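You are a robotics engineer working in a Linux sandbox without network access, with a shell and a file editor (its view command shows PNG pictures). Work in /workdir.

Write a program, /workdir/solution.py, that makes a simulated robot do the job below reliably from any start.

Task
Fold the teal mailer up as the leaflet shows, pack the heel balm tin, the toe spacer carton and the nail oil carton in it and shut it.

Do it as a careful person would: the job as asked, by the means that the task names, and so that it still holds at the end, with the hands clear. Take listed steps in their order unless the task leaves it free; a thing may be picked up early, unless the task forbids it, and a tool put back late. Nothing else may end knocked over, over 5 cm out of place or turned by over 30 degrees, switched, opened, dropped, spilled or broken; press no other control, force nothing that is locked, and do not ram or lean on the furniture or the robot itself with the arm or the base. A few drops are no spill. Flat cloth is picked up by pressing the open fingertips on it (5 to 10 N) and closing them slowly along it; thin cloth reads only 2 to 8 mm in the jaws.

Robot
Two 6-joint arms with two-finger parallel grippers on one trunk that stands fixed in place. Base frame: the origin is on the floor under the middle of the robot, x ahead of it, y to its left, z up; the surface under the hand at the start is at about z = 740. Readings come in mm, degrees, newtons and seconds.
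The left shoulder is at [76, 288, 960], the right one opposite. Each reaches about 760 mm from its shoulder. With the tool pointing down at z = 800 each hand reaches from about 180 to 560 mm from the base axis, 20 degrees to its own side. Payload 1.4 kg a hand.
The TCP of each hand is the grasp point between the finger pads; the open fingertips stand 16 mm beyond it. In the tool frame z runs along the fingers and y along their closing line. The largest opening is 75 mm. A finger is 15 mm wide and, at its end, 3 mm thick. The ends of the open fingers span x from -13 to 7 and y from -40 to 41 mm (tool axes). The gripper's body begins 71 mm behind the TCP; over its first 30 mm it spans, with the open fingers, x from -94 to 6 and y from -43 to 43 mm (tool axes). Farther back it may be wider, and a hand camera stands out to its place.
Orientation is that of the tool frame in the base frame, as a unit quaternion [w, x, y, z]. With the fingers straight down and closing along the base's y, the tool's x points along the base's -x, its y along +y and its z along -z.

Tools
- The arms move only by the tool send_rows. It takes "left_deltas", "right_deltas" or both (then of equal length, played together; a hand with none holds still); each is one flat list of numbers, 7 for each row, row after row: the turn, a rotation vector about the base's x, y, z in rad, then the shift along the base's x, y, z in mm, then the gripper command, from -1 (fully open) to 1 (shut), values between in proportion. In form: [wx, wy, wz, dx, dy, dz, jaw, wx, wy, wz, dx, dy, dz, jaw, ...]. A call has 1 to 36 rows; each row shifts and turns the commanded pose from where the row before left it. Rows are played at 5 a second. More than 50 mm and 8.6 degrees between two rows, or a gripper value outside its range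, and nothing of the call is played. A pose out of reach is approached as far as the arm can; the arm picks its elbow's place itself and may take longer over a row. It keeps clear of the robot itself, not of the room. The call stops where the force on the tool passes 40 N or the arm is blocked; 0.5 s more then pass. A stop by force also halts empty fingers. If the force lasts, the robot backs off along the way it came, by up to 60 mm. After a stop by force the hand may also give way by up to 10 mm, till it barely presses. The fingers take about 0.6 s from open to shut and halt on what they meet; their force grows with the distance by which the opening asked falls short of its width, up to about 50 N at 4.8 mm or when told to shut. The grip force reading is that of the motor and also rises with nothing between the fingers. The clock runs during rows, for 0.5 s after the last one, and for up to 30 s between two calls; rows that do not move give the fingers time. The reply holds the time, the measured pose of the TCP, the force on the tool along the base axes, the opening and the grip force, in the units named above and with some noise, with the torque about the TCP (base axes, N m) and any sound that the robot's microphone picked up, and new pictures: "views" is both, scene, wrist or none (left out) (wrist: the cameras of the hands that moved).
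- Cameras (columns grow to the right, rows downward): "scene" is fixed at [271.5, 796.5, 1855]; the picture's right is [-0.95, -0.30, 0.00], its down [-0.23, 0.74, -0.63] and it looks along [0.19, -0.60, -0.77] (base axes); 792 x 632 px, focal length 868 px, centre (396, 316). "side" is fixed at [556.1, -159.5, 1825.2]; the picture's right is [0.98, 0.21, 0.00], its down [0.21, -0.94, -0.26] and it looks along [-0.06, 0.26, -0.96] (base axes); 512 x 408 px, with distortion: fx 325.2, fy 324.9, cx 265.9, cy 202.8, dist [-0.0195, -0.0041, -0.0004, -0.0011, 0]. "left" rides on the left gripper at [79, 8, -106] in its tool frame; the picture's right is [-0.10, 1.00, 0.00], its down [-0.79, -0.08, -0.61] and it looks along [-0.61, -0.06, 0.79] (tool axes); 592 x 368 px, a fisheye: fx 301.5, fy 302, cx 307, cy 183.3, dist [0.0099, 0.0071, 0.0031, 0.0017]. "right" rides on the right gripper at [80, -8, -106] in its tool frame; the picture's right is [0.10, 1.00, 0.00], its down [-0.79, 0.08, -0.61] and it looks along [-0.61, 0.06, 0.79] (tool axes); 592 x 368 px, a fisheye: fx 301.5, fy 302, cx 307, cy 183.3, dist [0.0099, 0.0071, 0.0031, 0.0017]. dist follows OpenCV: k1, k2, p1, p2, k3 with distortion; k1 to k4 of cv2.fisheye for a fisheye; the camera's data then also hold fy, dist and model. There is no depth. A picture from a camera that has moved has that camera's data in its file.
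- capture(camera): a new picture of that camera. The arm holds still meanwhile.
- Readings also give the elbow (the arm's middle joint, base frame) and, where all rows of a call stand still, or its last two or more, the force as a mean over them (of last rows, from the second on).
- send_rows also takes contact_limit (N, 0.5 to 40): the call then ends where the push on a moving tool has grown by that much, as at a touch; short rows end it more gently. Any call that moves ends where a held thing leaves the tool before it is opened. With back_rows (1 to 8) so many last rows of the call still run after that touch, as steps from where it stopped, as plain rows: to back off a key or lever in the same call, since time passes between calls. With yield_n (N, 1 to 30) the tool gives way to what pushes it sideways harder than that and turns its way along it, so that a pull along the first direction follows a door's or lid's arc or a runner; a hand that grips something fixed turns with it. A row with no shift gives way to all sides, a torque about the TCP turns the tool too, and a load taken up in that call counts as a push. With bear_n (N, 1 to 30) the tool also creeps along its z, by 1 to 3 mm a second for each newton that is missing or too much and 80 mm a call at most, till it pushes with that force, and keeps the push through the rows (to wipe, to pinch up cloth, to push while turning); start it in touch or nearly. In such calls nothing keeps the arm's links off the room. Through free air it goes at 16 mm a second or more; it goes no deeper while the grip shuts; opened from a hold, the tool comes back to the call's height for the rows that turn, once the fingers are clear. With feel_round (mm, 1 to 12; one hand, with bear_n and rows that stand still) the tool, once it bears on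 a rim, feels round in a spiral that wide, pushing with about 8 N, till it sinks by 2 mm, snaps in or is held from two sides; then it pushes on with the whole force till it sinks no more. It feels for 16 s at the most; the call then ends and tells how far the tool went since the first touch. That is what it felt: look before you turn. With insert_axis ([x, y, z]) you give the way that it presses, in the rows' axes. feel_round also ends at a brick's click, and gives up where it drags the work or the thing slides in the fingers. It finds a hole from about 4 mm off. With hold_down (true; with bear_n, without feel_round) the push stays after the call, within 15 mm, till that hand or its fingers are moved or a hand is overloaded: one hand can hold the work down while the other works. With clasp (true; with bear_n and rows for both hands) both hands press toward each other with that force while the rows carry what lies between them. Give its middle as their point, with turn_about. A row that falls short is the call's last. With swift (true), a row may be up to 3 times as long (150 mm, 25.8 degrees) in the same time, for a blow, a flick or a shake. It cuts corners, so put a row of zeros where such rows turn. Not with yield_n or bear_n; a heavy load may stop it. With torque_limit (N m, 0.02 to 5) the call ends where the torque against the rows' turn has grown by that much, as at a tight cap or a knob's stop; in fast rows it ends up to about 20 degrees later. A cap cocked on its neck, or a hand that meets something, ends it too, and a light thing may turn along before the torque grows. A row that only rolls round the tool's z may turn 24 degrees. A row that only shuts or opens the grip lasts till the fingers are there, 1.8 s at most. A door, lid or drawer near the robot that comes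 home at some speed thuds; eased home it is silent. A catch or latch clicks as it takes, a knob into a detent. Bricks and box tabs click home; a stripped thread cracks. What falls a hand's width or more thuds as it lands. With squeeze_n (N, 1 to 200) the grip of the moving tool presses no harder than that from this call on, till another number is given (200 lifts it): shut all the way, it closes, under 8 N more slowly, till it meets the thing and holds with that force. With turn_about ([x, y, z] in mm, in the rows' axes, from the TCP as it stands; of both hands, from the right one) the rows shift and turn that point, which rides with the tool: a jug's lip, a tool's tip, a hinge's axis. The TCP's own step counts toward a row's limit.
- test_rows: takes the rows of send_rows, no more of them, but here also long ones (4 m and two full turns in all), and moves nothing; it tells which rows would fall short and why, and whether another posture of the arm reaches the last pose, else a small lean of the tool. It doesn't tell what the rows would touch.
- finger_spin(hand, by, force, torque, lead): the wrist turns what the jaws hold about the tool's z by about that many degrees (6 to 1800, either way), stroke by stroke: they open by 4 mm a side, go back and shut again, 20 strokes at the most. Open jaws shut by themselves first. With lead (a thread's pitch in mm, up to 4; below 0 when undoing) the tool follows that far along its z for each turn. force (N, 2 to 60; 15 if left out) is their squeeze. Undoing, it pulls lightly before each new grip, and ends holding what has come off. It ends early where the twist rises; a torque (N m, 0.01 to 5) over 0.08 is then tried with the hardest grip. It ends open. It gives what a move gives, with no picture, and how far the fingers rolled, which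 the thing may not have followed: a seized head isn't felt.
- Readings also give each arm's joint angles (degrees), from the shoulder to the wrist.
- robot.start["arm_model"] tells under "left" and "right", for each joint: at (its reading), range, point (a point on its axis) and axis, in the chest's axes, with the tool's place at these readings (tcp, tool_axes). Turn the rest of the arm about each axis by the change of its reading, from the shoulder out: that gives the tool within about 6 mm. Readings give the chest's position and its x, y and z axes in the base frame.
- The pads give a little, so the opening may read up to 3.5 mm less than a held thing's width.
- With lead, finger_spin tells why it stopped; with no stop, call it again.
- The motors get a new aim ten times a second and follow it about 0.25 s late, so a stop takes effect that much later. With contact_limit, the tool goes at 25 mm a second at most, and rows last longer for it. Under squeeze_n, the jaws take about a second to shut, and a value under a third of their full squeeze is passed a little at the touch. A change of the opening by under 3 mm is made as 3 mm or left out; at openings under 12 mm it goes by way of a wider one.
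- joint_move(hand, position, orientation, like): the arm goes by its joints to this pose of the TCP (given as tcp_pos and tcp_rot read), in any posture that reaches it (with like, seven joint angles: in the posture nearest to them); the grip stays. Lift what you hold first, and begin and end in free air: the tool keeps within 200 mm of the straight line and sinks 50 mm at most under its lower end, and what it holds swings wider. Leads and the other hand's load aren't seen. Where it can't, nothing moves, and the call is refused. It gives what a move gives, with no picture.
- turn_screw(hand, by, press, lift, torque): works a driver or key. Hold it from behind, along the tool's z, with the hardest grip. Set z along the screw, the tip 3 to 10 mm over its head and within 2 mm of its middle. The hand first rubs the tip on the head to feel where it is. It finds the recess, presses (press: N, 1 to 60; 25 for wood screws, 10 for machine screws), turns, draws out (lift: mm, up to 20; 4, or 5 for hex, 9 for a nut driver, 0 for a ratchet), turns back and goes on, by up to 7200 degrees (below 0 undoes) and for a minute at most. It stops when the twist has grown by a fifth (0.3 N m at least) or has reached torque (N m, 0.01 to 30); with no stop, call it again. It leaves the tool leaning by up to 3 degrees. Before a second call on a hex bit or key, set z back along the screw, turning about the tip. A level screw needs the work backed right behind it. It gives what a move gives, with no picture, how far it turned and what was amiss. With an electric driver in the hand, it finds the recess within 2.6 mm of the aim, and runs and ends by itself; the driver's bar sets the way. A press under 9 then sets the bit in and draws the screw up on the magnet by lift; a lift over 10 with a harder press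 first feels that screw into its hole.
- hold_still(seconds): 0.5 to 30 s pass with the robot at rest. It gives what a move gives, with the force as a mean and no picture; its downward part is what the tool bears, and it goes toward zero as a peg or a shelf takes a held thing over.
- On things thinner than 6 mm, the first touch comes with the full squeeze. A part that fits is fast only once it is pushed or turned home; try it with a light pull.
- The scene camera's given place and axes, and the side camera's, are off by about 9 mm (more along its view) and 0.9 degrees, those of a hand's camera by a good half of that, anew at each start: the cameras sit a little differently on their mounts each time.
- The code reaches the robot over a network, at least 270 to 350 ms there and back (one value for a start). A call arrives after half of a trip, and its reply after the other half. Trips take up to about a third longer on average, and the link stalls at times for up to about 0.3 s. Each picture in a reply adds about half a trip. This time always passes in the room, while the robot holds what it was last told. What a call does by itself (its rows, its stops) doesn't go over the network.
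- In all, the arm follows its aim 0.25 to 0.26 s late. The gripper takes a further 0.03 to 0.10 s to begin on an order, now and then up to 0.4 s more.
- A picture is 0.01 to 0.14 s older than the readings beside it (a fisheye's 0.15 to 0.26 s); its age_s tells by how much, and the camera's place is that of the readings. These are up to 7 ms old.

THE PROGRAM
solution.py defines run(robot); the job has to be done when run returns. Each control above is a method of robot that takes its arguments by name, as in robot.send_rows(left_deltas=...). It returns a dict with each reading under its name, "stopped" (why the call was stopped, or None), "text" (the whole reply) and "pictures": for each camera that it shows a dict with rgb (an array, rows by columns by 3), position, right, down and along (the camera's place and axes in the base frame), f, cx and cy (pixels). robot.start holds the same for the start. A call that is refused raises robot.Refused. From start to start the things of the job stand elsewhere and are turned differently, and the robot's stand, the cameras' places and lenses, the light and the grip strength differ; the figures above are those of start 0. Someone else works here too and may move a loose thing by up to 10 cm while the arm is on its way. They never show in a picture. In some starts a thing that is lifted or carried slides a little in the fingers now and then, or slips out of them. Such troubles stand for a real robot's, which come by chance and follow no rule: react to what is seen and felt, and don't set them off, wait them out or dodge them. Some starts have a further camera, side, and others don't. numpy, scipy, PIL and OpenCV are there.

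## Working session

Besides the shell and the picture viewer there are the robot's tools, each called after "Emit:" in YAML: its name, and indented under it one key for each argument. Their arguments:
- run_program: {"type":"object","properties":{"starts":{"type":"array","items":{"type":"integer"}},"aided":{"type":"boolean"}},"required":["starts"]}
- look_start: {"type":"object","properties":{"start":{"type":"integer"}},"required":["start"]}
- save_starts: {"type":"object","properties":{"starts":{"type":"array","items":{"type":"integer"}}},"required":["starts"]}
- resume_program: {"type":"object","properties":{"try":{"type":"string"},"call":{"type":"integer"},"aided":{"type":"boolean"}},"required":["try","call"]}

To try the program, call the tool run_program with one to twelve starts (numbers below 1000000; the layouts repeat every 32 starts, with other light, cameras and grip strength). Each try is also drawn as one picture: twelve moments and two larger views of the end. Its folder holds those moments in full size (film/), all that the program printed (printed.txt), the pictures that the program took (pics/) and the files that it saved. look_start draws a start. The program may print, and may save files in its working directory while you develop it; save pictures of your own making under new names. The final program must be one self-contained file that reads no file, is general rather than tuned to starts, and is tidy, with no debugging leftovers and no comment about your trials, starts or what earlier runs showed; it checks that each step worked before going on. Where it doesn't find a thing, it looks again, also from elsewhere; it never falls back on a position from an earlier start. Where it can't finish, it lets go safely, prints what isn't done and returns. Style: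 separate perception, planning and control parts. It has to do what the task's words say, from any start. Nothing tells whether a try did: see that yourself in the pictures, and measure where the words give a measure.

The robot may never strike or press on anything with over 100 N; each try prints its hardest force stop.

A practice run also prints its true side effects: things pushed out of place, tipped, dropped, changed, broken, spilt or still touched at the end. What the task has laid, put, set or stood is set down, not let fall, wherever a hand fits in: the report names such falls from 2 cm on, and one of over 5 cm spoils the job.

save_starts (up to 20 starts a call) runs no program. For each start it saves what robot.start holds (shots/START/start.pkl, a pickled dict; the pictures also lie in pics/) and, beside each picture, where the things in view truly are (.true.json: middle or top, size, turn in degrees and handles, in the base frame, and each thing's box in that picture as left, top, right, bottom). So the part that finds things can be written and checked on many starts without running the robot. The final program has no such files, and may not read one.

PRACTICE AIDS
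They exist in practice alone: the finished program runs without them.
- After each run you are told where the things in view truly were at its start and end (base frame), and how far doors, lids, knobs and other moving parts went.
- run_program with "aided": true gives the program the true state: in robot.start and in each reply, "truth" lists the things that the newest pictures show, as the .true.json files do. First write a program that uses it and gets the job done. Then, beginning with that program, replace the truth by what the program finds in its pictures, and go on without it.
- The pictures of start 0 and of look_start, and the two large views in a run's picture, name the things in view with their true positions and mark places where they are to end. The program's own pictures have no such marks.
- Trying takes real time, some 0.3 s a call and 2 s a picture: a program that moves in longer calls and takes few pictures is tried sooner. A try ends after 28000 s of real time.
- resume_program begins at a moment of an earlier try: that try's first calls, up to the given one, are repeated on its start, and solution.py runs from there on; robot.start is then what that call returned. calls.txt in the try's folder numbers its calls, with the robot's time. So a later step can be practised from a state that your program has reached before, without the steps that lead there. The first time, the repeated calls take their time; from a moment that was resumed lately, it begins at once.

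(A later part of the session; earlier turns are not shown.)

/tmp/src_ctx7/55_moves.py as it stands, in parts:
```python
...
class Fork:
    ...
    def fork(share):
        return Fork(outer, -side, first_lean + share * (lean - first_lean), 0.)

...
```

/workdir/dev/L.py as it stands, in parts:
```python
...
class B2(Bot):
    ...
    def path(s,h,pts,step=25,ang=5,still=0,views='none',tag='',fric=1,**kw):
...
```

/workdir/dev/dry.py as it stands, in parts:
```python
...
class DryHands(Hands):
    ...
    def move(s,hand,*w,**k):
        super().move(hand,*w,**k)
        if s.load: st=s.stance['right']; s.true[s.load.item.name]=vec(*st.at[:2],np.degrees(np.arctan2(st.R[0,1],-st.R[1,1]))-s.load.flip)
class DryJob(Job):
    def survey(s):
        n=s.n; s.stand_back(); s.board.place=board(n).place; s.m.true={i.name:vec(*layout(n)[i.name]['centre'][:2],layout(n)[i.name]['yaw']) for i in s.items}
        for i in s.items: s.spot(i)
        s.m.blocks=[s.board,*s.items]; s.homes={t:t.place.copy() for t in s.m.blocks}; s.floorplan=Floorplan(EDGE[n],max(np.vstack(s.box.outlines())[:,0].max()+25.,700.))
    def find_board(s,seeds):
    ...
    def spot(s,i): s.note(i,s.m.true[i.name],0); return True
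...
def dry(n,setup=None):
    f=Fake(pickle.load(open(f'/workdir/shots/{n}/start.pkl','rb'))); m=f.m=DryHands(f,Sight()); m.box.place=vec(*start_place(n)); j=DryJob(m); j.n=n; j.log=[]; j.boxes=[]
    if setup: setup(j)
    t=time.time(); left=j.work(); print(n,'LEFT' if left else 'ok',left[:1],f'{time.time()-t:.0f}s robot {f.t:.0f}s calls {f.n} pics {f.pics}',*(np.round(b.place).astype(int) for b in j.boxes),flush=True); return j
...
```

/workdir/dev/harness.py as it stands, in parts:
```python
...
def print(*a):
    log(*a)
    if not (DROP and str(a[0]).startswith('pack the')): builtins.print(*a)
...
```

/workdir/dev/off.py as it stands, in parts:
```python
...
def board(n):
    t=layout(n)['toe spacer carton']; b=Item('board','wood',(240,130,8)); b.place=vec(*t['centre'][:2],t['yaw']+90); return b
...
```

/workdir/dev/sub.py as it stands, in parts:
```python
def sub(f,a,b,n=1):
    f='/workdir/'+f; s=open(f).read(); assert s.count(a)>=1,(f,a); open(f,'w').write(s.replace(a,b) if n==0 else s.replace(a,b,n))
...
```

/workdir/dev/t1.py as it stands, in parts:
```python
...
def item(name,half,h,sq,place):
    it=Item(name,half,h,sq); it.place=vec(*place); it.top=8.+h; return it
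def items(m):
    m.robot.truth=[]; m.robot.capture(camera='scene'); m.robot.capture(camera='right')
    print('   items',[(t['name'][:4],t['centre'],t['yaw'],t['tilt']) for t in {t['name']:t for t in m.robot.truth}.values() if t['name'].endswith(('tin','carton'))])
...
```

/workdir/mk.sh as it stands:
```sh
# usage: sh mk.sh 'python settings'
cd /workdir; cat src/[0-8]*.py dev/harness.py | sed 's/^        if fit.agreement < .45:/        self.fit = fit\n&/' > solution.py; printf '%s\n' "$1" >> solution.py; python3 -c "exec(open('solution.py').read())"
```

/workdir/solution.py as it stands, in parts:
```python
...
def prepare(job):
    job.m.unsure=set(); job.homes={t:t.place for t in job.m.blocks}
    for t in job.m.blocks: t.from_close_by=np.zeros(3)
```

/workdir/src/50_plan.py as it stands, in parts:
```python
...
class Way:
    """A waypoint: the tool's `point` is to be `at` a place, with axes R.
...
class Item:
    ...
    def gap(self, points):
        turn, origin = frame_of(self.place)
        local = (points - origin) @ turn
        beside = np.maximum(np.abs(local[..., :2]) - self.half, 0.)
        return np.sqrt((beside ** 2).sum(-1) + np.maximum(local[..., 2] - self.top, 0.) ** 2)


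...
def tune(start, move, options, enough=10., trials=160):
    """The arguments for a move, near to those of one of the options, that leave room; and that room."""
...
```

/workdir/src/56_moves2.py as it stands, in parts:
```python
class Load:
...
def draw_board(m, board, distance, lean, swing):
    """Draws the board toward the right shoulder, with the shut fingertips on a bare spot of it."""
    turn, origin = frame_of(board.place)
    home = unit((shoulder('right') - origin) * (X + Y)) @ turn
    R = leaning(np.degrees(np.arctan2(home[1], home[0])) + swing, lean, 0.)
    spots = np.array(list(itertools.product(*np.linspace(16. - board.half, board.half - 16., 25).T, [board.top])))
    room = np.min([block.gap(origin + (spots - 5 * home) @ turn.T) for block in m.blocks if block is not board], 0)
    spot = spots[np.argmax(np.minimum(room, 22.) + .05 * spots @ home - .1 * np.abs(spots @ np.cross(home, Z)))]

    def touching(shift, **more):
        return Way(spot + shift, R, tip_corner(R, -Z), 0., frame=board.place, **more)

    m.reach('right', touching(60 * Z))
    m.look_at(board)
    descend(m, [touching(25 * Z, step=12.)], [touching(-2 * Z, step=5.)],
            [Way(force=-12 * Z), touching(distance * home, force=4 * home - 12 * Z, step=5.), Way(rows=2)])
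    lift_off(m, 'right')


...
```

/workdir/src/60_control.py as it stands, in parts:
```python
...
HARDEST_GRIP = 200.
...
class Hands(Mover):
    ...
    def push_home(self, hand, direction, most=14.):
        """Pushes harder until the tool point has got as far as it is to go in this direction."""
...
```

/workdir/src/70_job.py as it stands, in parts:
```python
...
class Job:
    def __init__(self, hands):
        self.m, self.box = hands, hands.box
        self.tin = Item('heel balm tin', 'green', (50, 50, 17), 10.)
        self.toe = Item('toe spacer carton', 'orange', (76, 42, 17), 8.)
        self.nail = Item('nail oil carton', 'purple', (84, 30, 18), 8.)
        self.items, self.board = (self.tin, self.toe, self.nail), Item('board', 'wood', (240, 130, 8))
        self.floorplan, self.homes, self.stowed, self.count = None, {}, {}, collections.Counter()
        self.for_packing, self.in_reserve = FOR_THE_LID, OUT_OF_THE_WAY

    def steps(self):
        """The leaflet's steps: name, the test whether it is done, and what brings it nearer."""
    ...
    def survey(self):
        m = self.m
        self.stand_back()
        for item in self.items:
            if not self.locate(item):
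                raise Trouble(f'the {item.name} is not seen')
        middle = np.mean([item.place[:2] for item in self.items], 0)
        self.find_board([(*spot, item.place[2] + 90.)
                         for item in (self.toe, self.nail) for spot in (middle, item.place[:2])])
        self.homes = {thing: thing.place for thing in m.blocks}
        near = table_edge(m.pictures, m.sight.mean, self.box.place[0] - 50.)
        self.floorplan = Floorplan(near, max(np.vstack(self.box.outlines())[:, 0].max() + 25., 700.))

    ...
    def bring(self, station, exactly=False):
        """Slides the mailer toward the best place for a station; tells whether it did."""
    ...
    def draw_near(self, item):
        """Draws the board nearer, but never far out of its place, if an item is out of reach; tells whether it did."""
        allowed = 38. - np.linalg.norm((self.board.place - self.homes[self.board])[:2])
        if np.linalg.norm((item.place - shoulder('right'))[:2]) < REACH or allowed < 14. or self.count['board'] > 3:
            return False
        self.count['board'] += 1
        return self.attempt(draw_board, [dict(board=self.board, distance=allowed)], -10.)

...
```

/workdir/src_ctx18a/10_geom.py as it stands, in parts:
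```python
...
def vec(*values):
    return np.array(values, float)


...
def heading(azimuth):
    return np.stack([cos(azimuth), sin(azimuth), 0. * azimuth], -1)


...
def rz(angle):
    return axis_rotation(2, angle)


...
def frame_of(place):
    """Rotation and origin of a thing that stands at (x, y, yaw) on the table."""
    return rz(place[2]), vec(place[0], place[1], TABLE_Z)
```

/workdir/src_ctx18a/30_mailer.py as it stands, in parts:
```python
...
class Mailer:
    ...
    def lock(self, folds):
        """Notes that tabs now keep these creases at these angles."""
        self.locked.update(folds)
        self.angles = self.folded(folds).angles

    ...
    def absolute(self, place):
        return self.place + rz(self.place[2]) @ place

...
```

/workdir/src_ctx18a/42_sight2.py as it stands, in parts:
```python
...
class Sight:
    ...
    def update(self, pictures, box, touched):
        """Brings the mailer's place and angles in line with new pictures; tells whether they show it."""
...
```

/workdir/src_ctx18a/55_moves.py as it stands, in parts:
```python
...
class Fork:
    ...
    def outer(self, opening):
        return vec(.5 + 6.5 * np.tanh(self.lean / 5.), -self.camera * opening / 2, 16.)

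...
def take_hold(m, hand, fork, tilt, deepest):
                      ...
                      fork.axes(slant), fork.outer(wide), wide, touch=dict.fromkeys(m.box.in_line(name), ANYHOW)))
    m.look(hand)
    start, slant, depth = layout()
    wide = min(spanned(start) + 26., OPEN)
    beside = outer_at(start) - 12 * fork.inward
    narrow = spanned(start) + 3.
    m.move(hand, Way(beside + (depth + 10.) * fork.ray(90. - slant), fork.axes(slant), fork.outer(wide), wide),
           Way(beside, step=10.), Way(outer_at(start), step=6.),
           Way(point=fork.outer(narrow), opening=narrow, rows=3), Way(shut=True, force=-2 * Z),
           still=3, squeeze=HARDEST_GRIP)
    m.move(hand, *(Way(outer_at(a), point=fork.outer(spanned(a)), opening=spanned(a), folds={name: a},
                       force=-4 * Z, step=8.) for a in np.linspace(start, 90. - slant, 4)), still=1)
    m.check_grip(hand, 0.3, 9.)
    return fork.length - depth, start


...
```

Emit:
resume_program:
  try: "083_start177"
  call: 31
  aided: true

```text
start 177: the program ran to its end; ended at 170 s after 42 calls; force stops 0; side effects: none; picture: runs/084_start177/film.png
truly, at the start (base frame, mm): teal mailer middle [461.0, 253.0, 741.0], turned -126.0 degrees; heel balm tin middle [540.0, -80.0, 756.0], turned 113.0 degrees; teal mailer inside top [464.0, 250.0, 743.0], turned -126.0 degrees; toe spacer carton middle [468.0, -118.0, 756.0], turned 118.0 degrees; nail oil carton middle [402.0, -153.0, 757.0], turned 123.0 degrees; teal mailer right front ear middle [312.0, 203.0, 741.0], turned to -0.0 degrees (shut 90.0, open 0.0); teal mailer right wall top middle [362.0, 115.0, 741.0], turned to 0.0 degrees (shut 90.0, open 0.0); teal mailer right outer wall middle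 [382.0, 143.0, 741.0], turned to 0.0 degrees (shut 90.0, open 0.0); teal mailer right inner wall middle [342.0, 87.0, 741.0], turned to 0.0 degrees (shut 90.0, open 0.0); teal mailer front wall middle [385.0, 307.0, 741.0], turned to 0.0 degrees (shut 90.0, open 0.0); teal mailer right back ear middle [461.0, 96.0, 741.0], turned to 0.0 degrees (shut 90.0, open 0.0); teal mailer back wall middle [536.0, 198.0, 741.0], turned to -0.0 degrees (shut 90.0, open 0.0); teal mailer right lid wing middle [544.0, 51.0, 741.0], turned to 0.0 degrees (shut 90.0, open 0.0); teal mailer left front ear middle [460.0, 410.0, 741.0], turned to -0.0 degrees (shut 90.0, open 0.0); teal mailer left outer wall middle [539.0, 362.0, 741.0], turned to 0.0 degrees (shut 90.0, open 0.0); teal mailer lid middle [610.0, 145.0, 741.0], turned to 0.0 degrees (shut 90.0, open 0.0)
truly, at the end (base frame, mm): teal mailer middle [416.0, 148.0, 742.0], turned -2.0 degrees; heel balm tin middle [540.0, -80.0, 756.0], turned 113.0 degrees; teal mailer inside top [416.0, 152.0, 743.0], turned -2.0 degrees; toe spacer carton middle [468.0, -118.0, 756.0], turned 118.0 degrees; nail oil carton middle [402.0, -153.0, 757.0], turned 123.0 degrees; teal mailer left lid wing middle [306.0, 337.0, 742.0], turned to 1.3 degrees (shut 90.0, open 0.0); teal mailer lid middle [421.0, 332.0, 741.0], turned to 0.0 degrees (shut 90.0, open 0.0); teal mailer left back ear middle [291.0, 243.0, 742.0], turned to 1.1 degrees (shut 90.0, open 0.0); teal mailer tuck flap middle [423.0, 420.0, 742.0], turned to 0.0 degrees (shut 90.0, open 0.0); teal mailer back wall middle [418.0, 241.0, 742.0], turned to -0.0 degrees (shut 90.0, open 0.0); teal mailer left outer wall middle [281.0, 152.0, 742.0], turned to 0.4 degrees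 (shut 90.0, open 0.0); teal mailer left wall top middle [246.0, 153.0, 742.0], turned to -0.0 degrees (shut 90.0, open 0.0); teal mailer right lid wing middle [536.0, 330.0, 742.0], turned to 0.5 degrees (shut 90.0, open 0.0); teal mailer left inner wall middle [212.0, 154.0, 742.0], turned to -0.0 degrees (shut 90.0, open 0.0); teal mailer left front ear middle [287.0, 81.0, 770.0], turned to -5.5 degrees (shut 90.0, open 0.0); teal mailer right back ear middle [546.0, 236.0, 742.0], turned to 0.5 degrees (shut 90.0, open 0.0)
truly, parts that move: teal mailer right front ear turns from 90 (shut) to 0 (open) degrees: -0 at the start, -13.8 to -0 on the way, -5.5 at the end; teal mailer right wall top turns from 90 (shut) to 0 (open) degrees: 0 at the start, 0 to 0 on the way, 0 at the end; teal mailer right outer wall turns from 90 (shut) to 0 (open) degrees: 0 at the start, 0 to 0.6 on the way, 0.4 at the end; teal mailer right inner wall turns from 90 (shut) to 0 (open) degrees: 0 at the start, 0 to 0 on the way, 0 at the end; teal mailer front wall turns from 90 (shut) to 0 (open) degrees: 0 at the start, 0 to 144.6 on the way, 76.6 at the end; teal mailer right back ear turns from 90 (shut) to 0 (open) degrees: 0 at the start, 0 to 0.6 on the way, 0.5 at the end; teal mailer back wall turns from 90 (shut) to 0 (open) degrees: -0 at the start, -0 to 2.2 on the way, -0 at the end; teal mailer right lid wing turns from 90 (shut) to 0 (open) degrees: 0 at the start, 0 to 0.5 on the way, 0.5 at the end
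stopped
wall 05:04:54 05:07:12 calls 73 time 167.5 real 138
```

```bash
cd /workdir && sed -n 1,16p runs/084_start177/trace.txt | cut -c1-150; python3 - <<'E'
import sys; sys.path.insert(0,'dev')
from sub import *
sub('src/55_moves.py',"""           Way(point=fork.outer(narrow), opening=narrow, rows=3), Way(shut=True, force=-2 * Z),
           still=3, squeeze=HARDEST_GRIP)""","""           Way(point=fork.outer(narrow), opening=narrow, rows=3), Way(opening=min(narrow, 13.), rows=narrow / 6.),
           Way(shut=True, force=-2 * Z), still=3, squeeze=HARDEST_GRIP)""")
E
sh mk.sh "RESUME=('083_start177',31); STOP='fold up the back'
$(cat dev/prep.txt)
    p,R=job.m.commanded['left'][:2]; job.m.commanded['left']=p+vec(24,-6,14),ry(4.)@R; job.m.unsure.add('left'); job.m.park('left',LOOKOUTS[0]); job.stand_back()"
```

```text
   [34] look lr 0.96 [458 254 -36] err [-6 9 1]  
# fold up the front wall @34 t=75 real=3
 = carry Lik=2@32/33 REFUSED lean=5 along=-61 tilt=5 left camera=1 [415 140 89]
 = carry Rik=12@0/29 lean=-6 along=-61 tilt=13 left camera=1 [424 208 58]
      ~35 travel l at [-136 -61 42] short [-1 0 -1] w 63.0
   [37] look l 0.98 [458 254 -36] err [-6 10 1]  
      ~38 move l at [-114 -61 1] short [-37 -12 -20] w 2.0
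      ~39 move l at [-71 -61 37] short [-1 -3 1] w 2.0
      ~40 move l at [-64 -61 37] short [-2 -2 0] w 2.0
      ~41 move l at [-64 -61 37] short [-7 -11 4] w 2.0
      ~42 move l at [-70 -61 37] short [-3 -11 4] w 2.0
      ~43 move l at [-70 -61 85] short [-0 -2 1] w 57.8
      ~44 travel l at [78 164 271] short [0 1 1] w 57.8
   [47] look lr 0.97 moved[4 19 -0] [432 218 57] err [-4 9 0] fr=47(-4) 
# fold up the front wall @47 t=111 real=56
 = carry Rik=12@0/25 lean=10 along=0 tilt=13 left camera=1 [415 140 89]
```

Emit:
resume_program:
  try: "083_start177"
  call: 31
  aided: true

```text
start 177: the program ran to its end; ended at 193 s after 53 calls; force stops 0; side effects: none; picture: runs/085_start177/film.png
truly, at the start (base frame, mm): teal mailer middle [461.0, 253.0, 741.0], turned -126.0 degrees; heel balm tin middle [540.0, -80.0, 756.0], turned 113.0 degrees; teal mailer inside top [464.0, 250.0, 743.0], turned -126.0 degrees; toe spacer carton middle [468.0, -118.0, 756.0], turned 118.0 degrees; nail oil carton middle [402.0, -153.0, 757.0], turned 123.0 degrees; teal mailer right front ear middle [312.0, 203.0, 741.0], turned to -0.0 degrees (shut 90.0, open 0.0); teal mailer right wall top middle [362.0, 115.0, 741.0], turned to 0.0 degrees (shut 90.0, open 0.0); teal mailer right outer wall middle [382.0, 143.0, 741.0], turned to 0.0 degrees (shut 90.0, open 0.0); teal mailer right inner wall middle [342.0, 87.0, 741.0], turned to 0.0 degrees (shut 90.0, open 0.0); teal mailer front wall middle [385.0, 307.0, 741.0], turned to 0.0 degrees (shut 90.0, open 0.0); teal mailer right back ear middle [461.0, 96.0, 741.0], turned to 0.0 degrees (shut 90.0, open 0.0); teal mailer back wall middle [536.0, 198.0, 741.0], turned to -0.0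 degrees (shut 90.0, open 0.0); teal mailer right lid wing middle [544.0, 51.0, 741.0], turned to 0.0 degrees (shut 90.0, open 0.0); teal mailer left front ear middle [460.0, 410.0, 741.0], turned to -0.0 degrees (shut 90.0, open 0.0); teal mailer left outer wall middle [539.0, 362.0, 741.0], turned to 0.0 degrees (shut 90.0, open 0.0); teal mailer lid middle [610.0, 145.0, 741.0], turned to 0.0 degrees (shut 90.0, open 0.0)
truly, at the end (base frame, mm): teal mailer middle [419.0, 144.0, 742.0], turned -2.0 degrees; heel balm tin middle [540.0, -80.0, 756.0], turned 113.0 degrees; teal mailer inside top [419.0, 148.0, 743.0], turned -2.0 degrees; toe spacer carton middle [468.0, -118.0, 756.0], turned 118.0 degrees; nail oil carton middle [402.0, -153.0, 757.0], turned 123.0 degrees; teal mailer left lid wing middle [309.0, 333.0, 742.0], turned to 0.1 degrees (shut 90.0, open 0.0); teal mailer lid middle [425.0, 328.0, 741.0], turned to 0.0 degrees (shut 90.0, open 0.0); teal mailer tuck flap middle [427.0, 416.0, 742.0], turned to 0.0 degrees (shut 90.0, open 0.0); teal mailer left back ear middle [294.0, 240.0, 742.0], turned to 0.1 degrees (shut 90.0, open 0.0); teal mailer back wall middle [422.0, 237.0, 742.0], turned to -0.0 degrees (shut 90.0, open 0.0); teal mailer left outer wall middle [284.0, 148.0, 742.0], turned to 0.5 degrees (shut 90.0, open 0.0); teal mailer left wall top middle [249.0, 149.0, 742.0], turned to -0.0 degrees (shut 90.0, open 0.0); teal mailer right lid wing middle [540.0, 326.0, 742.0], turned to 0.7 degrees (shut 90.0, open 0.0); teal mailer left inner wall middle [215.0, 151.0, 742.0], turned to -0.0 degrees (shut 90.0, open 0.0); teal mailer left front ear middle [289.0, 77.0, 770.0], turned to -5.3 degrees (shut 90.0, open 0.0);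 teal mailer right back ear middle [549.0, 232.0, 742.0], turned to 0.7 degrees (shut 90.0, open 0.0)
truly, parts that move: teal mailer right front ear turns from 90 (shut) to 0 (open) degrees: -0 at the start, -13.2 to -0 on the way, -5.3 at the end; teal mailer right wall top turns from 90 (shut) to 0 (open) degrees: 0 at the start, 0 to 0 on the way, 0 at the end; teal mailer right outer wall turns from 90 (shut) to 0 (open) degrees: 0 at the start, 0 to 0.7 on the way, 0.4 at the end; teal mailer right inner wall turns from 90 (shut) to 0 (open) degrees: 0 at the start, 0 to 0 on the way, -0 at the end; teal mailer front wall turns from 90 (shut) to 0 (open) degrees: 0 at the start, 0 to 144.4 on the way, 76.5 at the end; teal mailer right back ear turns from 90 (shut) to 0 (open) degrees: 0 at the start, 0 to 0.7 on the way, 0.7 at the end; teal mailer back wall turns from 90 (shut) to 0 (open) degrees: -0 at the start, -0 to 2 on the way, -0 at the end; teal mailer right lid wing turns from 90 (shut) to 0 (open) degrees: 0 at the start, 0 to 0.7 on the way, 0.7 at the end
stopped
wall 05:07:44 05:10:30 calls 84 time 190.5 real 167
```

```bash
cd /workdir && sed -n 1,50p runs/085_start177/trace.txt | cut -c1-150
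```

```text
   [34] look lr 0.96 [458 254 -36] err [-5 9 1]  
      ~37 travel l at [-105 -85 263] short [0 1 0] w 74.8
      ~38 travel l at [-159 7 271] short [3 -4 2] w 74.8
   [41] look lr 0.94 [458 254 -36] err [-6 9 1]  
# fold up the front wall @41 t=86 real=11
 = carry Lik=2@33/34 REFUSED lean=5 along=-61 tilt=5 left camera=1 [415 140 89]
 = carry Rik=12@0/30 lean=-6 along=-61 tilt=13 left camera=1 [424 208 58]
      ~43 travel l at [-136 -61 42] short [2 2 2] w 63.0
   [45] look l 0.97 [458 254 -36] err [-6 10 1]  
      ~46 move l at [-114 -61 1] short [-33 -11 -20] w 6.5
      ~47 move l at [-71 -61 37] short [-1 -1 3] w 5.8
      ~48 move l at [-64 -61 37] short [-1 1 3] w 5.8
      ~49 move l at [-64 -61 37] short [1 0 2] w 2.2
      ~50 move l at [-70 -61 37] short [1 0 2] w 2.2
      ~51 move l at [-70 -61 85] short [3 -6 2] w 57.8
      ~53 travel l at [78 164 271] short [2 -6 -2] w 57.8
   [56] look lr 0.97 moved[8 13 1] [437 212 59] err [-4 9 1] fr=48(-4) 
# fold up the front wall @56 t=126 real=76
 = carry Rik=12@0/26 lean=10 along=0 tilt=13 left camera=1 [415 140 89]
      ~58 travel l at [-124 0 60] short [10 3 -1] w 57.8
   [60] look l 0.97 [437 212 59] err [-3 9 1]  
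      ~61 move l at [-96 0 3] short [-10 2 1] w 2.0
      ~62 move l at [-67 -0 18] short [1 -0 8] w 2.0
      ~63 move l at [-63 -0 19] short [-2 0 7] w 2.0
      ~64 move l at [-63 -0 19] short [-5 1 10] w 2.0
      ~65 move l at [-65 0 18] short [-2 1 6] w 2.0
      ~66 move l at [-70 -0 85] short [-0 -0 6] w 55.8
      ~67 travel l at [220 92 271] short [-4 3 2] w 55.8
   [70] look lr 0.93 moved[-1 9 0] [417 140 89] err [-3 9 0]  
# fold up the front wall @70 t=157 real=116
 = set_front_wall Rik=12@0/26 lean=4 along=45 tilt=20 left camera=1 angle=150 
      ~72 travel l at [-125 45 60] short [11 4 2] w 44.8
   [74] look l 0.96 [417 140 89] err [-3 9 1]  
      ~75 move l at [-95 45 15] short [-12 -1 -10] w 4.0
      ~76 move l at [-73 45 29] short [-6 0 -2] w 2.2
      ~77 move l at [-36 45 16] short [-7 -2 -6] w 2.8
      ~78 move l at [-67 45 30] short [-3 1 -3] w 2.2
      ~79 move l at [-66 45 85] short [-4 -1 1] w 23.8
      ~81 travel l at [211 91 271] short [-4 -8 3] w 23.8
   [84] look lr 0.95 [419 144 88] err [-3 10 1] LFE=-5(+4) 
stopped
wall 05:07:44 05:10:30 calls 84 time 190.5 real 167
```

```bash
cd /workdir && cp src_ctx18a/55_moves.py src/55_moves.py && cat > dev/drydrop.py <<'E'
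# random places of an item: is there room to pack it?
import sys; args=sys.argv[1:]; sys.argv=['x']
exec(open('/workdir/dev/dry.py').read())
G={'front':90,'back':90}; G.update({f+k:90 for f in('left','right') for k in(' front ear',' back ear',' outer',' top',' inner')})
def setup(j):
    j.survey(); j.box.place=vec(395,80,2); j.box.lock(G); j.box['lid']=5; k=rng.integers(3); item=j.items[k]; T=j.m.true
    j.bring(j.for_packing)
    for o,v in zip(j.items[:k],(53,-53)): T[o.name]=j.box.absolute(v*Y); j.spot(o)
    while True:
        if MODE=='drop':
            p=T[item.name]+rng.uniform(0,.8)*(j.box.place-T[item.name])+rng.normal(0,45,3); p[2]=rng.uniform(0,360); item.handled=True
        else: p=T[item.name]+rng.uniform(40,100)*heading(rng.uniform(0,360))
        rim=np.array([vec(x,y,0)*vec(*item.half,0) for x in np.linspace(-1,1,7) for y in (-1,0,1)])@rz(p[2]).T+frame_of(p)[1]
        loc=(rim-frame_of(j.box.place)[1])@rz(j.box.place[2])
        if all(o.gap(rim).min()>5 for o in j.items[k+1:]) and (np.abs(loc[:,:2])>(68,110)).any(1).all() and p[0]>EDGE[j.n]+15: break
    T[item.name]=p; print(j.n,item.name[:4],np.round(p).astype(int),end=': ')
    st=[s for s in j.steps() if s[0]=='pack the '+item.name]; j.steps=lambda:st
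    def attempt(move,options,least):
        c,room=tune(j.m,move,options)
        if move.__name__ in('pack','lay_back','draw_board'): print(f"{move.__name__} {why(j.m,move,c,1)} l{c['lean']:.0f}{'' if room>=least else ' NO'} |",end=' ')
        if room>=least: move(j.m,**c)
        return room>=least
    j.attempt=attempt
    def rec(): raise KeyboardInterrupt
    j.recover=rec
MODE=args[0]
for n in range(int(args[1]),int(args[2])):
    rng=np.random.default_rng(n)
    try: dry(n%32,setup)
    except KeyboardInterrupt: print(n,'FAIL',flush=True)
E
(timeout 560 python3 dev/drydrop.py drop 0 64 > v/drop.txt 2>&1 &); timeout 560 python3 dev/drydrop.py move 64 128 > v/move.txt 2>&1; sleep 2; sed 's/ok \[\].*//' v/drop.txt | cut -c1-120; echo; sed 's/ok \[\].*//' v/move.txt | cut -c1-120
```

```text
0 nail [ 485 -245  329]: pack Rblk=9@17/22 l39 | 0 
1 toe  [ 418 -178  270]: pack Rbox=5@17/22 l29 | 1 
2 nail [ 353 -225  262]: pack Rblk=9@17/22 l39 | 2 
3 nail [433 -87 156]: pack Rblk=7@17/22 l41 | 3 
4 nail [570 -11 136]: pack Rbox=-9@9/22 l42 | 4 
5 nail [ 334 -113  200]: pack Rblk=9@17/22 l38 | 5 
6 toe  [507  14   3]: pack Rbox=-6@0/22 l23 | 6 
7 nail [413 -83 314]: pack Rblk=9@17/22 l39 | 7 
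8 nail [500  32  87]: pack Rbox=7@0/22 l39 | 8 
9 toe  [ 420 -199  330]: pack Rbox=4@17/22 l39 | 9 
10 nail [ 411 -179   49]: pack Rbox=9@15/22 l38 | 10 
11 heel [ 408 -140  334]: pack Rbox=5@17/22 l38 | 11 
12 toe  [ 392 -100    1]: pack Rbox=4@17/22 l39 | 12 
13 nail [ 372 -171  103]: pack Rblk=9@17/22 l39 | 13 
14 heel [ 252 -338  197]: pack Rtrunk=4@3/22 l33 | 14 
15 nail [340 -75  53]: pack Rblk=9@17/22 l39 | 15 
16 toe  [453 -55   8]: pack Rbox=-8@0/22 l33 | 16 
17 nail [ 377 -180  139]: pack Rbox=9@21/22 l30 | 17 
18 nail [ 504 -136  203]: pack Rblk=9@17/22 l39 | 18 
19 toe  [ 441 -175  223]: pack Rbox=4@17/22 l39 | 19 
20 nail [ 354 -163   26]: pack Rblk=9@17/22 l39 | 20 
21 heel [ 584 -102  159]: pack Rbox=5@17/22 l42 | 21 
22 nail [ 523 -128  356]: pack Rblk=9@17/22 l39 | 22 
23 heel [ 424 -209  307]: pack Rbox=5@17/22 l38 | 23 
24 toe  [ 469 -147  205]: pack Rbox=3@17/22 l38 | 24 
25 toe  [ 322 -332   70]: pack Rbox=5@17/22 l40 | 25 
26 nail [442 -89 197]: pack Rblk=9@17/22 l39 | 26 
27 heel [ 513 -234  284]: pack Rbox=5@17/22 l42 | 27 
28 toe  [ 363 -114  312]: pack Rbox=4@17/22 l38 | 28 
29 nail [331 -67   7]: pack Rblk=9@17/22 l35 | 29 
30 heel [ 417 -160  312]: pack Rbox=5@17/22 l39 | 30 
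31 toe  [ 447 -256   14]: pack Rbox=4@17/22 l39 | 31 
0 nail [ 436 -118  350]: pack Rblk=6@17/22 l38 | 0 
1 nail [ 463 -156  278]: pack Rblk=9@17/22 l39 | 1 
2 heel [548  33 284]: pack Rbox=6@18/23 l39 | 2 
3 heel [258 -60 348]: pack Rbox=5@17/22 l39 | 3 
4 toe  [ 459 -104  184]: pack Rbox=4@17/22 l39 | 4 
5 heel [482 -79  69]: pack Rbox=2@17/22 l43 | 5 
6 heel [ 393 -153  188]: pack Rbox=5@17/22 l42 | 6 
7 nail [ 465 -207  285]: pack Rblk=9@17/22 l38 | 7 
8 toe  [426 -63 115]: pack Rbox=5@17/22 l41 | 8 
9 toe  [ 419 -217  264]: pack Rbox=4@17/22 l34 | 9 
10 heel [504   6 351]: pack Rbox=5@17/22 l38 | 10 
11 toe  [ 383 -117  344]: pack Rbox=4@17/22 l39 | 11 
12 nail [ 509 -228  309]: pack Rblk=9@17/22 l39 | 12 
13 nail [ 373 -140  281]: pack Rblk=9@17/22 l39 | 13 
14 toe  [331 -76 263]: pack Rbox=4@17/22 l39 | 14 
15 heel [ 377 -112  115]: pack Rbox=5@17/22 l39 | 15 
16 heel [410 -74  38]: pack Rbox=5@17/22 l39 | 16 
17 heel [577  49 205]: pack Rbox=3@17/22 l39 | 17 
18 nail [ 492 -111  233]: pack Rbox=9@15/22 l42 | 18 
19 toe  [ 434 -125   78]: pack Rbox=4@17/22 l39 | 19 
20 nail [ 303 -145  349]: pack Rbox=5@21/22 l23 | 20 
21 nail [ 406 -104  267]: pack Rblk=9@17/22 l39 | 21 
22 heel [674   5 164]: draw_board Rblk=-12@5/12 l31 NO | pack Rbox=5@15/22 l49 | 22 
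23 nail [491 -93 350]: pack Rblk=9@17/22 l39 | 23 
24 toe  [ 660 -200   85]: pack Rblk=2@3/22 l41 | 24 

0 toe  [ 589 -256  137]: pack Rbox=4@17/22 l39 | 0 
1 heel [ 504 -268    8]: pack Rbox=5@17/22 l42 | 1 
2 nail [ 437 -140  106]: pack Rblk=9@17/22 l39 | 2 
3 nail [ 370 -104  -90]: pack Rblk=9@17/22 l39 | 3 
4 toe  [ 465 -255  -49]: pack Rbox=4@17/22 l39 | 4 
5 heel [ 525 -337   33]: pack Rbox=6@18/23 l39 | 5 
6 toe  [ 486 -192  -58]: pack Rbox=5@17/22 l37 | 6 
7 nail [ 509 -427 -143]: pack Rblk=9@17/22 l38 | 7 
8 nail [ 482 -119  -65]: pack Rblk=9@17/22 l39 | 8 
9 nail [ 449 -229   70]: pack Rblk=9@17/22 l39 | 9 
10 heel [582 -97 154]: pack Rbox=6@17/22 l38 | 10 
11 toe  [ 307 -306 -168]: pack Rbox=-1@17/22 l28 | 11 
12 toe  [ 589 -259 -177]: pack Rbox=3@17/22 l39 | 12 
13 heel [ 357 -138  172]: pack Rbox=5@17/22 l39 | 13 
14 nail [ 257 -103   -4]: pack Rik=-5@0/22 l25 | 14 
15 heel [ 604 -204  108]: pack Rbox=5@17/22 l42 | 15 
16 nail [ 392 -143   58]: pack Rblk=9@17/22 l39 | 16 
17 heel [ 585 -108  113]: pack Rbox=5@17/22 l38 | 17 
18 nail [ 563 -228 -180]: pack Rblk=9@17/22 l39 | 18 
19 nail [ 450 -363 -145]: pack Rblk=9@17/22 l39 | 19 
20 toe  [ 306 -426   88]: pack Rbox=4@17/22 l31 | 20 
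21 nail [ 341 -105  109]: pack Rbox=9@16/23 l33 | 21 
22 nail [ 574 -169   76]: pack Rblk=9@17/22 l39 | 22 
23 toe  [ 467 -228  -58]: pack Rbox=5@17/22 l37 | 23 
24 toe  [ 551 -320   71]: pack Rbox=4@17/22 l34 | 24 
25 nail [ 335 -241    6]: pack Rblk=9@17/22 l35 | 25 
26 toe  [ 241 -256  -64]: pack Rtrunk=-3@3/22 l38 | 26 
27 nail [ 395 -290   68]: pack Rblk=9@17/22 l31 | 27 
28 toe  [ 339 -114  -74]: pack Rbox=4@17/22 l33 | 28 
29 nail [ 230 -137   73]: pack Rtrunk=-16@0/22 l32 | 29 
30 heel [ 480 -357   81]: pack Rbox=5@17/22 l39 | 30 
31 toe  [ 444 -313   21]: pack Rbox=4@17/22 l39 | 31 
0 nail [ 393 -365  142]: pack Rblk=9@17/22 l39 | 0 
1 heel [ 389 -257    8]: pack Rbox=5@17/22 l39 | 1 
2 toe  [ 520 -122  101]: pack Rbox=4@17/22 l39 | 2 
3 nail [ 343 -106  -90]: pack Rblk=9@17/22 l39 | 3 
4 nail [546 -51 -44]: pack Rblk=3@17/22 l27 | 4 
5 heel [ 491 -343   33]: pack Rbox=5@17/22 l46 | 5 
6 toe  [ 526 -161  -58]: pack Rbox=5@17/22 l34 | 6 
7 toe  [ 486 -244 -148]: pack Rbox=4@17/22 l39 | 7 
8 nail [509   7 -65]: pack Rbox=3@0/22 l40 | 8 
9 heel [ 679 -297   59]: pack Rbox=6@17/22 l38 | 9 
10 toe  [ 512 -145  159]: pack Rbox=4@17/22 l40 | 10 
11 heel [ 256 -249 -173]: pack Rbox=4@17/22 l39 | 11 
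12 heel [ 570 -164  178]: pack Rbox=5@17/22 l38 | 12 
13 toe  [ 381 -250  178]: pack Rbox=4@17/22 l39 | 13 
14 toe  [ 290 -311   -9]: pack Rtrunk=-7@3/22 l21 | 14 
15 toe  [ 499 -294  113]: pack Rbox=6@17/22 l37 | 15 
16 heel [ 504 -332   48]: pack Rbox=5@17/22 l39 | 16 
17 heel [570 -41 113]: pack Rbox=5@17/22 l36 | 17 
18 heel [ 514 -142  170]: pack Rbox=5@17/22 l46 | 18 
19 toe  [ 369 -288 -150]: pack Rbox=4@17/22 l39 | 19 
20 heel [ 475 -360   82]: pack Rbox=5@17/22 l39 | 20 
21 heel [586 -27  98]: pack Rbox=4@17/22 l38 | 21 
22 toe  [ 663 -197   71]: pack Rbox=5@17/22 l39 | 22 
23 toe  [ 564 -334  -58]: pack Rbox=4@17/22 l38 | 23 
24 heel [ 658 -227   66]: pack Rbox=5@17/22 l38 | 24 
25 heel [ 373 -363   -4]: pack Rbox=4@17/22 l42 | 25 
26 nail [ 353 -180  -59]: pack Rblk=9@17/22 l38 | 26 
27 heel [ 503 -232   58]: pack Rbox=5@17/22 l43 | 27 
28 nail [ 523 -147  -69]: pack Rblk=9@17/22 l39 | 28 
29 toe  [ 410 -153   68]: pack Rbox=4@17/22 l39 | 29 
30 heel [ 583 -232   81]: pack Rbox=5@17/22 l39 | 30 
31 toe  [ 494 -248   21]: pack Rbox=4@17/22 l39 | 31 
```

```bash
cd /workdir && python3 - <<'E'
import sys; sys.path.insert(0,'dev')
from sub import *
f='src/70_job.py'
sub(f,"self.homes = {thing: thing.place for thing in m.blocks}","self.board_home = self.board.place")
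sub(f,"self.homes[self.board]","self.board_home")
sub(f,"self.floorplan, self.homes, self.stowed, self.count = None, {}, {},","self.floorplan, self.board_home, self.stowed, self.count = None, None, {},")
sub('dev/dry.py',"s.homes={t:t.place.copy() for t in s.m.blocks}","s.board_home=s.board.place.copy()")
sub('dev/prep.txt',"job.homes={t:t.place for t in job.m.blocks}","job.board_home=job.board.place")
E
sh mk.sh "RESUME=('083_start182',222); STOP='bend'
$(cat dev/prep.txt)"
```

```text
(no output)
```

Emit:
resume_program:
  try: "083_start182"
  call: 222
  aided: true

```text
start 182: the program ran to its end; ended at 742 s after 109 calls; force stops 0; side effects: none; picture: runs/086_start182/film.png
truly, at the start (base frame, mm): teal mailer middle [457.0, 189.0, 741.0], turned -89.0 degrees; heel balm tin middle [759.0, -187.0, 756.0], turned 65.0 degrees; teal mailer inside top [461.0, 189.0, 743.0], turned -89.0 degrees; toe spacer carton middle [683.0, -160.0, 756.0], turned 71.0 degrees; nail oil carton middle [612.0, -135.0, 757.0], turned 76.0 degrees; teal mailer front wall middle [364.0, 187.0, 741.0], turned to 0.0 degrees (shut 90.0, open 0.0); teal mailer right front ear middle [368.0, 60.0, 741.0], turned to 0.0 degrees (shut 90.0, open 0.0); teal mailer left front ear middle [363.0, 315.0, 741.0], turned to 0.0 degrees (shut 90.0, open 0.0); teal mailer right outer wall middle [460.0, 54.0, 741.0], turned to 0.0 degrees (shut 90.0, open 0.0); teal mailer left outer wall middle [454.0, 324.0, 741.0], turned to 0.0 degrees (shut 90.0, open 0.0); teal mailer right wall top middle [460.0, 19.0, 741.0], turned to 0.0 degrees (shut 90.0, open 0.0); teal mailer left wall top middle [454.0, 359.0, 741.0], turned to 0.0 degrees (shut 90.0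, open 0.0); teal mailer right inner wall middle [461.0, -15.0, 741.0], turned to 0.0 degrees (shut 90.0, open 0.0); teal mailer back wall middle [550.0, 191.0, 741.0], turned to -0.0 degrees (shut 90.0, open 0.0); teal mailer left inner wall middle [453.0, 393.0, 741.0], turned to 0.0 degrees (shut 90.0, open 0.0); teal mailer right back ear middle [551.0, 64.0, 741.0], turned to 0.0 degrees (shut 90.0, open 0.0)
truly, at the end (base frame, mm): teal mailer middle [429.0, 71.0, 741.0], turned -91.0 degrees; heel balm tin middle [426.0, 122.0, 752.0], turned 52.0 degrees; teal mailer inside top [433.0, 71.0, 743.0], turned -91.0 degrees; toe spacer carton middle [430.0, 17.0, 751.0], turned 3.0 degrees; nail oil carton middle [432.0, 65.0, 752.0], turned 0.0 degrees; teal mailer left lid wing middle [497.0, 186.0, 865.0], turned to 1.2 degrees (shut 90.0, open 0.0); teal mailer left wall top middle [431.0, 172.0, 805.0], turned to 81.9 degrees (shut 90.0, open 0.0); teal mailer left front ear middle [397.0, 172.0, 772.0], turned to 89.5 degrees (shut 90.0, open 0.0); teal mailer left outer wall middle [431.0, 175.0, 773.0], turned to 89.6 degrees (shut 90.0, open 0.0); teal mailer left inner wall middle [431.0, 168.0, 774.0], turned to 97.4 degrees (shut 90.0, open 0.0); teal mailer left back ear middle [465.0, 171.0, 772.0], turned to 89.5 degrees (shut 90.0, open 0.0); teal mailer tuck flap middle [502.0, 70.0, 952.0], turned to -1.3 degrees (shut 90.0, open 0.0); teal mailer lid middle [496.0, 70.0, 864.0], turned to -2.9 degrees (shut 90.0, open 0.0); teal mailer front wall middle [368.0, 72.0, 773.0], turned to 89.7 degrees (shut 90.0, open 0.0); teal mailer right lid wing middle [494.0, -45.0, 865.0], turned to 0.3 degrees (shut 90.0, open 0.0); teal mailer back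 wall middle [491.0, 71.0, 773.0], turned to 89.2 degrees (shut 90.0, open 0.0)
truly, parts that move: teal mailer front wall turns from 90 (shut) to 0 (open) degrees: 0 at the start, 0 to 144 on the way, 89.7 at the end; teal mailer right front ear turns from 90 (shut) to 0 (open) degrees: 0 at the start, -12.9 to 166.1 on the way, 89.5 at the end; teal mailer left front ear turns from 90 (shut) to 0 (open) degrees: 0 at the start, -12.8 to 165.3 on the way, 89.5 at the end; teal mailer right outer wall turns from 90 (shut) to 0 (open) degrees: 0 at the start, 0 to 90.3 on the way, 89.6 at the end; teal mailer left outer wall turns from 90 (shut) to 0 (open) degrees: 0 at the start, -0.5 to 90.4 on the way, 89.6 at the end; teal mailer right wall top turns from 90 (shut) to 0 (open) degrees: 0 at the start, 0 to 93.5 on the way, 86.7 at the end; teal mailer left wall top turns from 90 (shut) to 0 (open) degrees: 0 at the start, 0 to 98.2 on the way, 81.9 at the end; teal mailer right inner wall turns from 90 (shut) to 0 (open) degrees: 0 at the start, 0 to 110.2 on the way, 92.6 at the end
stopped
wall 05:30:07 05:34:35 calls 331 time 736.2 real 268
```

```bash
cd /workdir && sed -n 1,70p runs/086_start182/trace.txt | cut -c1-150
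```

```text
   [225] look lr 0.96 [429 71 -1] err [-10 2 0]  
# pack the heel balm tin @225 t=516 real=4
   [225] spot True heel [750 -185 -37] roll 0 bot 8 q 0.65 true [759 -187 756] 65.0 tilt 0
   [225] spot True toe  [674 -158 70] roll 0 bot 8 q 0.59 true [683 -160 756] 71.0 tilt 0
   [225] spot True nail [602 -133 76] roll 0 bot 8 q 0.65 true [612 -135 757] 76.0 tilt 0
   board [675 -162 161] q 0.66
 = draw_board Rik=11@0/12 lean=23 swing=3 distance=36 
      ~227 travel r at [202 -265 68] short [-1 -4 -2] w 0.0
   [228] look_at boar [681 -160 161] roll 0 bot 0 q 0.44
      ~229 move r at [209 -263 33] short [-4 -3 -4] w 0.0
      ~230 move r at [209 -263 6] short [-2 -4 -5] w 0.0
      ~231 move r at [174 -272 8] short [-17 -7 1] w 0.0
      ~232 move r at [159 -276 55] short [-2 1 -1] w 0.0
      ~233 travel r at [-87 -436 271] short [-0 2 1] w 0.0
   [236] look lr 0.96 [429 71 -1] err [-10 2 0]  
# pack the heel balm tin @236 t=540 real=25
   [236] spot True heel [740 -189 -5] roll 0 bot 8 q 0.66 true [750 -191 756] 65.0 tilt 0
   [236] spot True toe  [664 -161 70] roll 0 bot 8 q 0.61 true [674 -163 756] 70.0 tilt 0
   [236] spot True nail [594 -137 75] roll 0 bot 8 q 0.65 true [603 -137 757] 75.0 tilt 0
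   board [666 -166 160] q 0.65
 = draw_board Rik=11@0/11 lean=21 swing=0 distance=26 
      ~238 travel r at [192 -268 68] short [-1 -3 -2] w 0.0
   [239] look_at boar [670 -161 160] roll 0 bot 0 q 0.45
      ~240 move r at [197 -264 33] short [3 -0 -0] w 0.0
      ~241 move r at [197 -264 6] short [2 -1 -2] w 0.0
      ~242 move r at [172 -270 8] short [-19 -4 0] w 0.0
      ~243 move r at [158 -273 55] short [0 1 0] w 0.0
      ~244 travel r at [-87 -435 271] short [1 -1 -3] w 0.0
   [247] look lr 0.96 [429 71 -1] err [-10 2 0]  
# pack the heel balm tin @247 t=562 real=47
   [247] spot True heel [737 -190 175] roll 0 bot 8 q 0.66 true [746 -193 756] 64.0 tilt 0
   [247] spot True toe  [661 -162 70] roll 0 bot 8 q 0.61 true [670 -164 756] 70.0 tilt 0
   [247] spot True nail [590 -137 74] roll 0 bot 8 q 0.64 true [600 -138 757] 75.0 tilt 0
   board [662 -166 160] q 0.66
 = draw_board Rik=11@0/11 lean=20 swing=0 distance=22 
      ~248 travel r at [188 -268 68] short [-1 -4 1] w 0.0
   [249] look_at boar [666 -162 160] roll 0 bot 0 q 0.47
      ~250 move r at [193 -265 33] short [4 -1 0] w 0.0
      ~251 move r at [193 -265 6] short [2 0 -3] w 0.0
      ~252 move r at [172 -270 8] short [-16 -4 -0] w 0.0
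      ~253 move r at [158 -273 56] short [4 2 2] w 0.0
      ~254 travel r at [-87 -435 271] short [3 1 -0] w 0.0
   [257] look lr 0.95 [429 71 -1] err [-10 2 0]  
# pack the heel balm tin @257 t=582 real=68
   [257] spot True heel [732 -191 -264] roll 0 bot 8 q 0.66 true [742 -194 756] 64.0 tilt 0
   [257] spot True toe  [656 -163 69] roll 0 bot 8 q 0.60 true [666 -166 756] 69.0 tilt 0
   [257] spot True nail [586 -139 74] roll 0 bot 8 q 0.64 true [595 -139 757] 74.0 tilt 0
   board [657 -167 -20] q 0.65
 = draw_board Lik=12@0/11 lean=20 swing=0 distance=18 
      ~258 travel r at [184 -269 68] short [-3 -0 -1] w 0.0
   [259] look_at boar [662 -162 -20] roll 0 bot 0 q 0.47
      ~260 move r at [190 -265 33] short [2 2 1] w 0.0
      ~261 move r at [190 -265 6] short [6 0 -3] w 0.0
      ~262 move r at [172 -269 8] short [-9 -2 -0] w 0.0
      ~263 move r at [159 -272 56] short [5 2 4] w 0.0
      ~264 travel r at [-87 -435 271] short [5 -1 1] w 0.0
   [267] look lr 0.96 [429 71 -1] err [-10 2 0]  
# pack the heel balm tin @267 t=602 real=89
   [267] spot True heel [732 -191 110] roll 0 bot 8 q 0.66 true [741 -194 756] 64.0 tilt 0
   [267] spot True toe  [656 -163 -291] roll 0 bot 8 q 0.60 true [665 -166 756] 69.0 tilt 0
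   [267] spot True nail [586 -138 74] roll 0 bot 8 q 0.64 true [595 -139 757] 74.0 tilt 0
   board [657 -167 -20] q 0.64
 = pack Rbox=4@17/22 lean=49 tilt=-2 skew=-3 u=-3 shift=0 swing=5 more_lean=-9 more_tilt=-9 flip=90 facing=180 v=53 
      ~269 travel r at [316 -261 71] short [3 0 1] w 75.0
   [270] look_at heel [736 -192 110] roll 0 bot 8 q 0.61 true [741 -194 756] 64.0 tilt 0
      ~271 move r at [320 -262 38] short [-1 5 -2] w 75.0
      ~272 move r at [320 -262 11] short [-2 3 -2] w 62.1
      ~273 move r at [320 -262 11] short [-4 3 -1] w 62.1
      ~274 move r at [320 -262 11] short [-7 2 -1] w 48.6
      ~275 move r at [320 -262 71] short [0 7 10] w 48.6
```

```bash
cd /workdir && python3 - <<'E'
import sys; sys.path.insert(0,'dev')
from sub import *
f='src/56_moves2.py'
sub(f,"""touching(distance * home, force=4 * home - 12 * Z, step=5.), Way(rows=2)])
""","""touching(distance * home, force=6 * home - 12 * Z, step=5.), Way(rows=2)])
    m.push_home('right', turn @ home @ rz(m.box.place[2]), 11.)
""")
E
sed -n '/^def draw_board/,/^def clamping/p' src/56_moves2.py; sed -n 70,140p runs/086_start182/trace.txt | grep -v "travel\|move" | cut -c1-150; sh mk.sh "RESUME=('083_start182',222); STOP='pack the toe'
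$(cat dev/prep.txt)"
```

```text
def draw_board(m, board, distance, lean, swing):
    """Draws the board toward the right shoulder, with the shut fingertips on a bare spot of it."""
    turn, origin = frame_of(board.place)
    home = unit((shoulder('right') - origin) * (X + Y)) @ turn
    R = leaning(np.degrees(np.arctan2(home[1], home[0])) + swing, lean, 0.)
    spots = np.array(list(itertools.product(*np.linspace(16. - board.half, board.half - 16., 25).T, [board.top])))
    room = np.min([block.gap(origin + (spots - 5 * home) @ turn.T) for block in m.blocks if block is not board], 0)
    spot = spots[np.argmax(np.minimum(room, 22.) + .05 * spots @ home - .1 * np.abs(spots @ np.cross(home, Z)))]

    def touching(shift, **more):
        return Way(spot + shift, R, tip_corner(R, -Z), 0., frame=board.place, **more)

    m.reach('right', touching(60 * Z))
    m.look_at(board)
    descend(m, [touching(25 * Z, step=12.)], [touching(-2 * Z, step=5.)],
            [Way(force=-12 * Z), touching(distance * home, force=6 * home - 12 * Z, step=5.), Way(rows=2)])
    m.push_home('right', turn @ home @ rz(m.box.place[2]), 11.)
    lift_off(m, 'right')


def clamping(m, name, spot, approach, camera, folds, **more):
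   [278] look r 0.92 [429 71 -1] err [-10 3 0]  
   [286] look lr 0.95 [429 71 -1] err [-9 2 -0]  
   [286] spot True heel [415 124 -17] roll 0 bot 3 q 0.70 0.03 0.59 0.03 true [425 121 752] 52.0 tilt 0
   [289] look lr 0.95 [429 71 -1] err [-10 2 -0]  
# pack the toe spacer carton @289 t=649 real=150
   [289] spot True toe  [657 -163 69] roll 0 bot 8 q 0.61 true [665 -166 756] 69.0 tilt 0
   [289] spot True nail [586 -137 74] roll 0 bot 8 q 0.63 true [595 -139 757] 74.0 tilt 0
   board [657 -166 -20] q 0.69
 = pack Rbox=6@17/22 lean=39 tilt=7 skew=-5 u=-4 shift=-1 swing=-2 more_lean=-4 more_tilt=5 flip=180 facing=180 v=-53 
   [291] look_at toe  [660 -159 70] roll 0 bot 8 q 0.60 true [665 -166 756] 69.0 tilt 0
   [299] look r 0.90 [429 70 -0] err [-10 2 -0]  
   [307] look lr 0.95 [429 71 -0] err [-10 2 -0]  
   [307] spot True toe  [423 24 0] roll 0 bot 3 q 0.35 0.23 0.24 0.08 true [430 18 751] 2.0 tilt 0
   [310] look lr 0.95 [429 71 -0] err [-10 2 -0]  
# pack the nail oil carton @310 t=693 real=210
   [310] spot True nail [586 -137 73] roll 0 bot 8 q 0.64 true [595 -139 757] 74.0 tilt 0
   board [657 -166 -20] q 0.72
 = pack Rblk=4@17/22 lean=38 tilt=2 skew=0 u=-5 shift=0 swing=-0 more_lean=-5 more_tilt=1 flip=180 facing=180 v=-3 
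   [312] look_at nail [588 -132 75] roll 0 bot 8 q 0.59 true [595 -139 757] 74.0 tilt 0
   [320] look r 0.92 [429 70 -1] err [-10 3 -0]  
   [328] look lr 0.95 [429 72 -1] err [-10 3 0]  
   [328] spot True nail [423 69 -1] roll 0 bot 3 q 0.40 0.18 0.16 0.14 true [432 65 752] 0.0 tilt 0
   [331] look lr 0.96 [429 72 -1] err [-10 2 0]  
stopped
wall 05:30:07 05:34:35 calls 331 time 736.2 real 268
```

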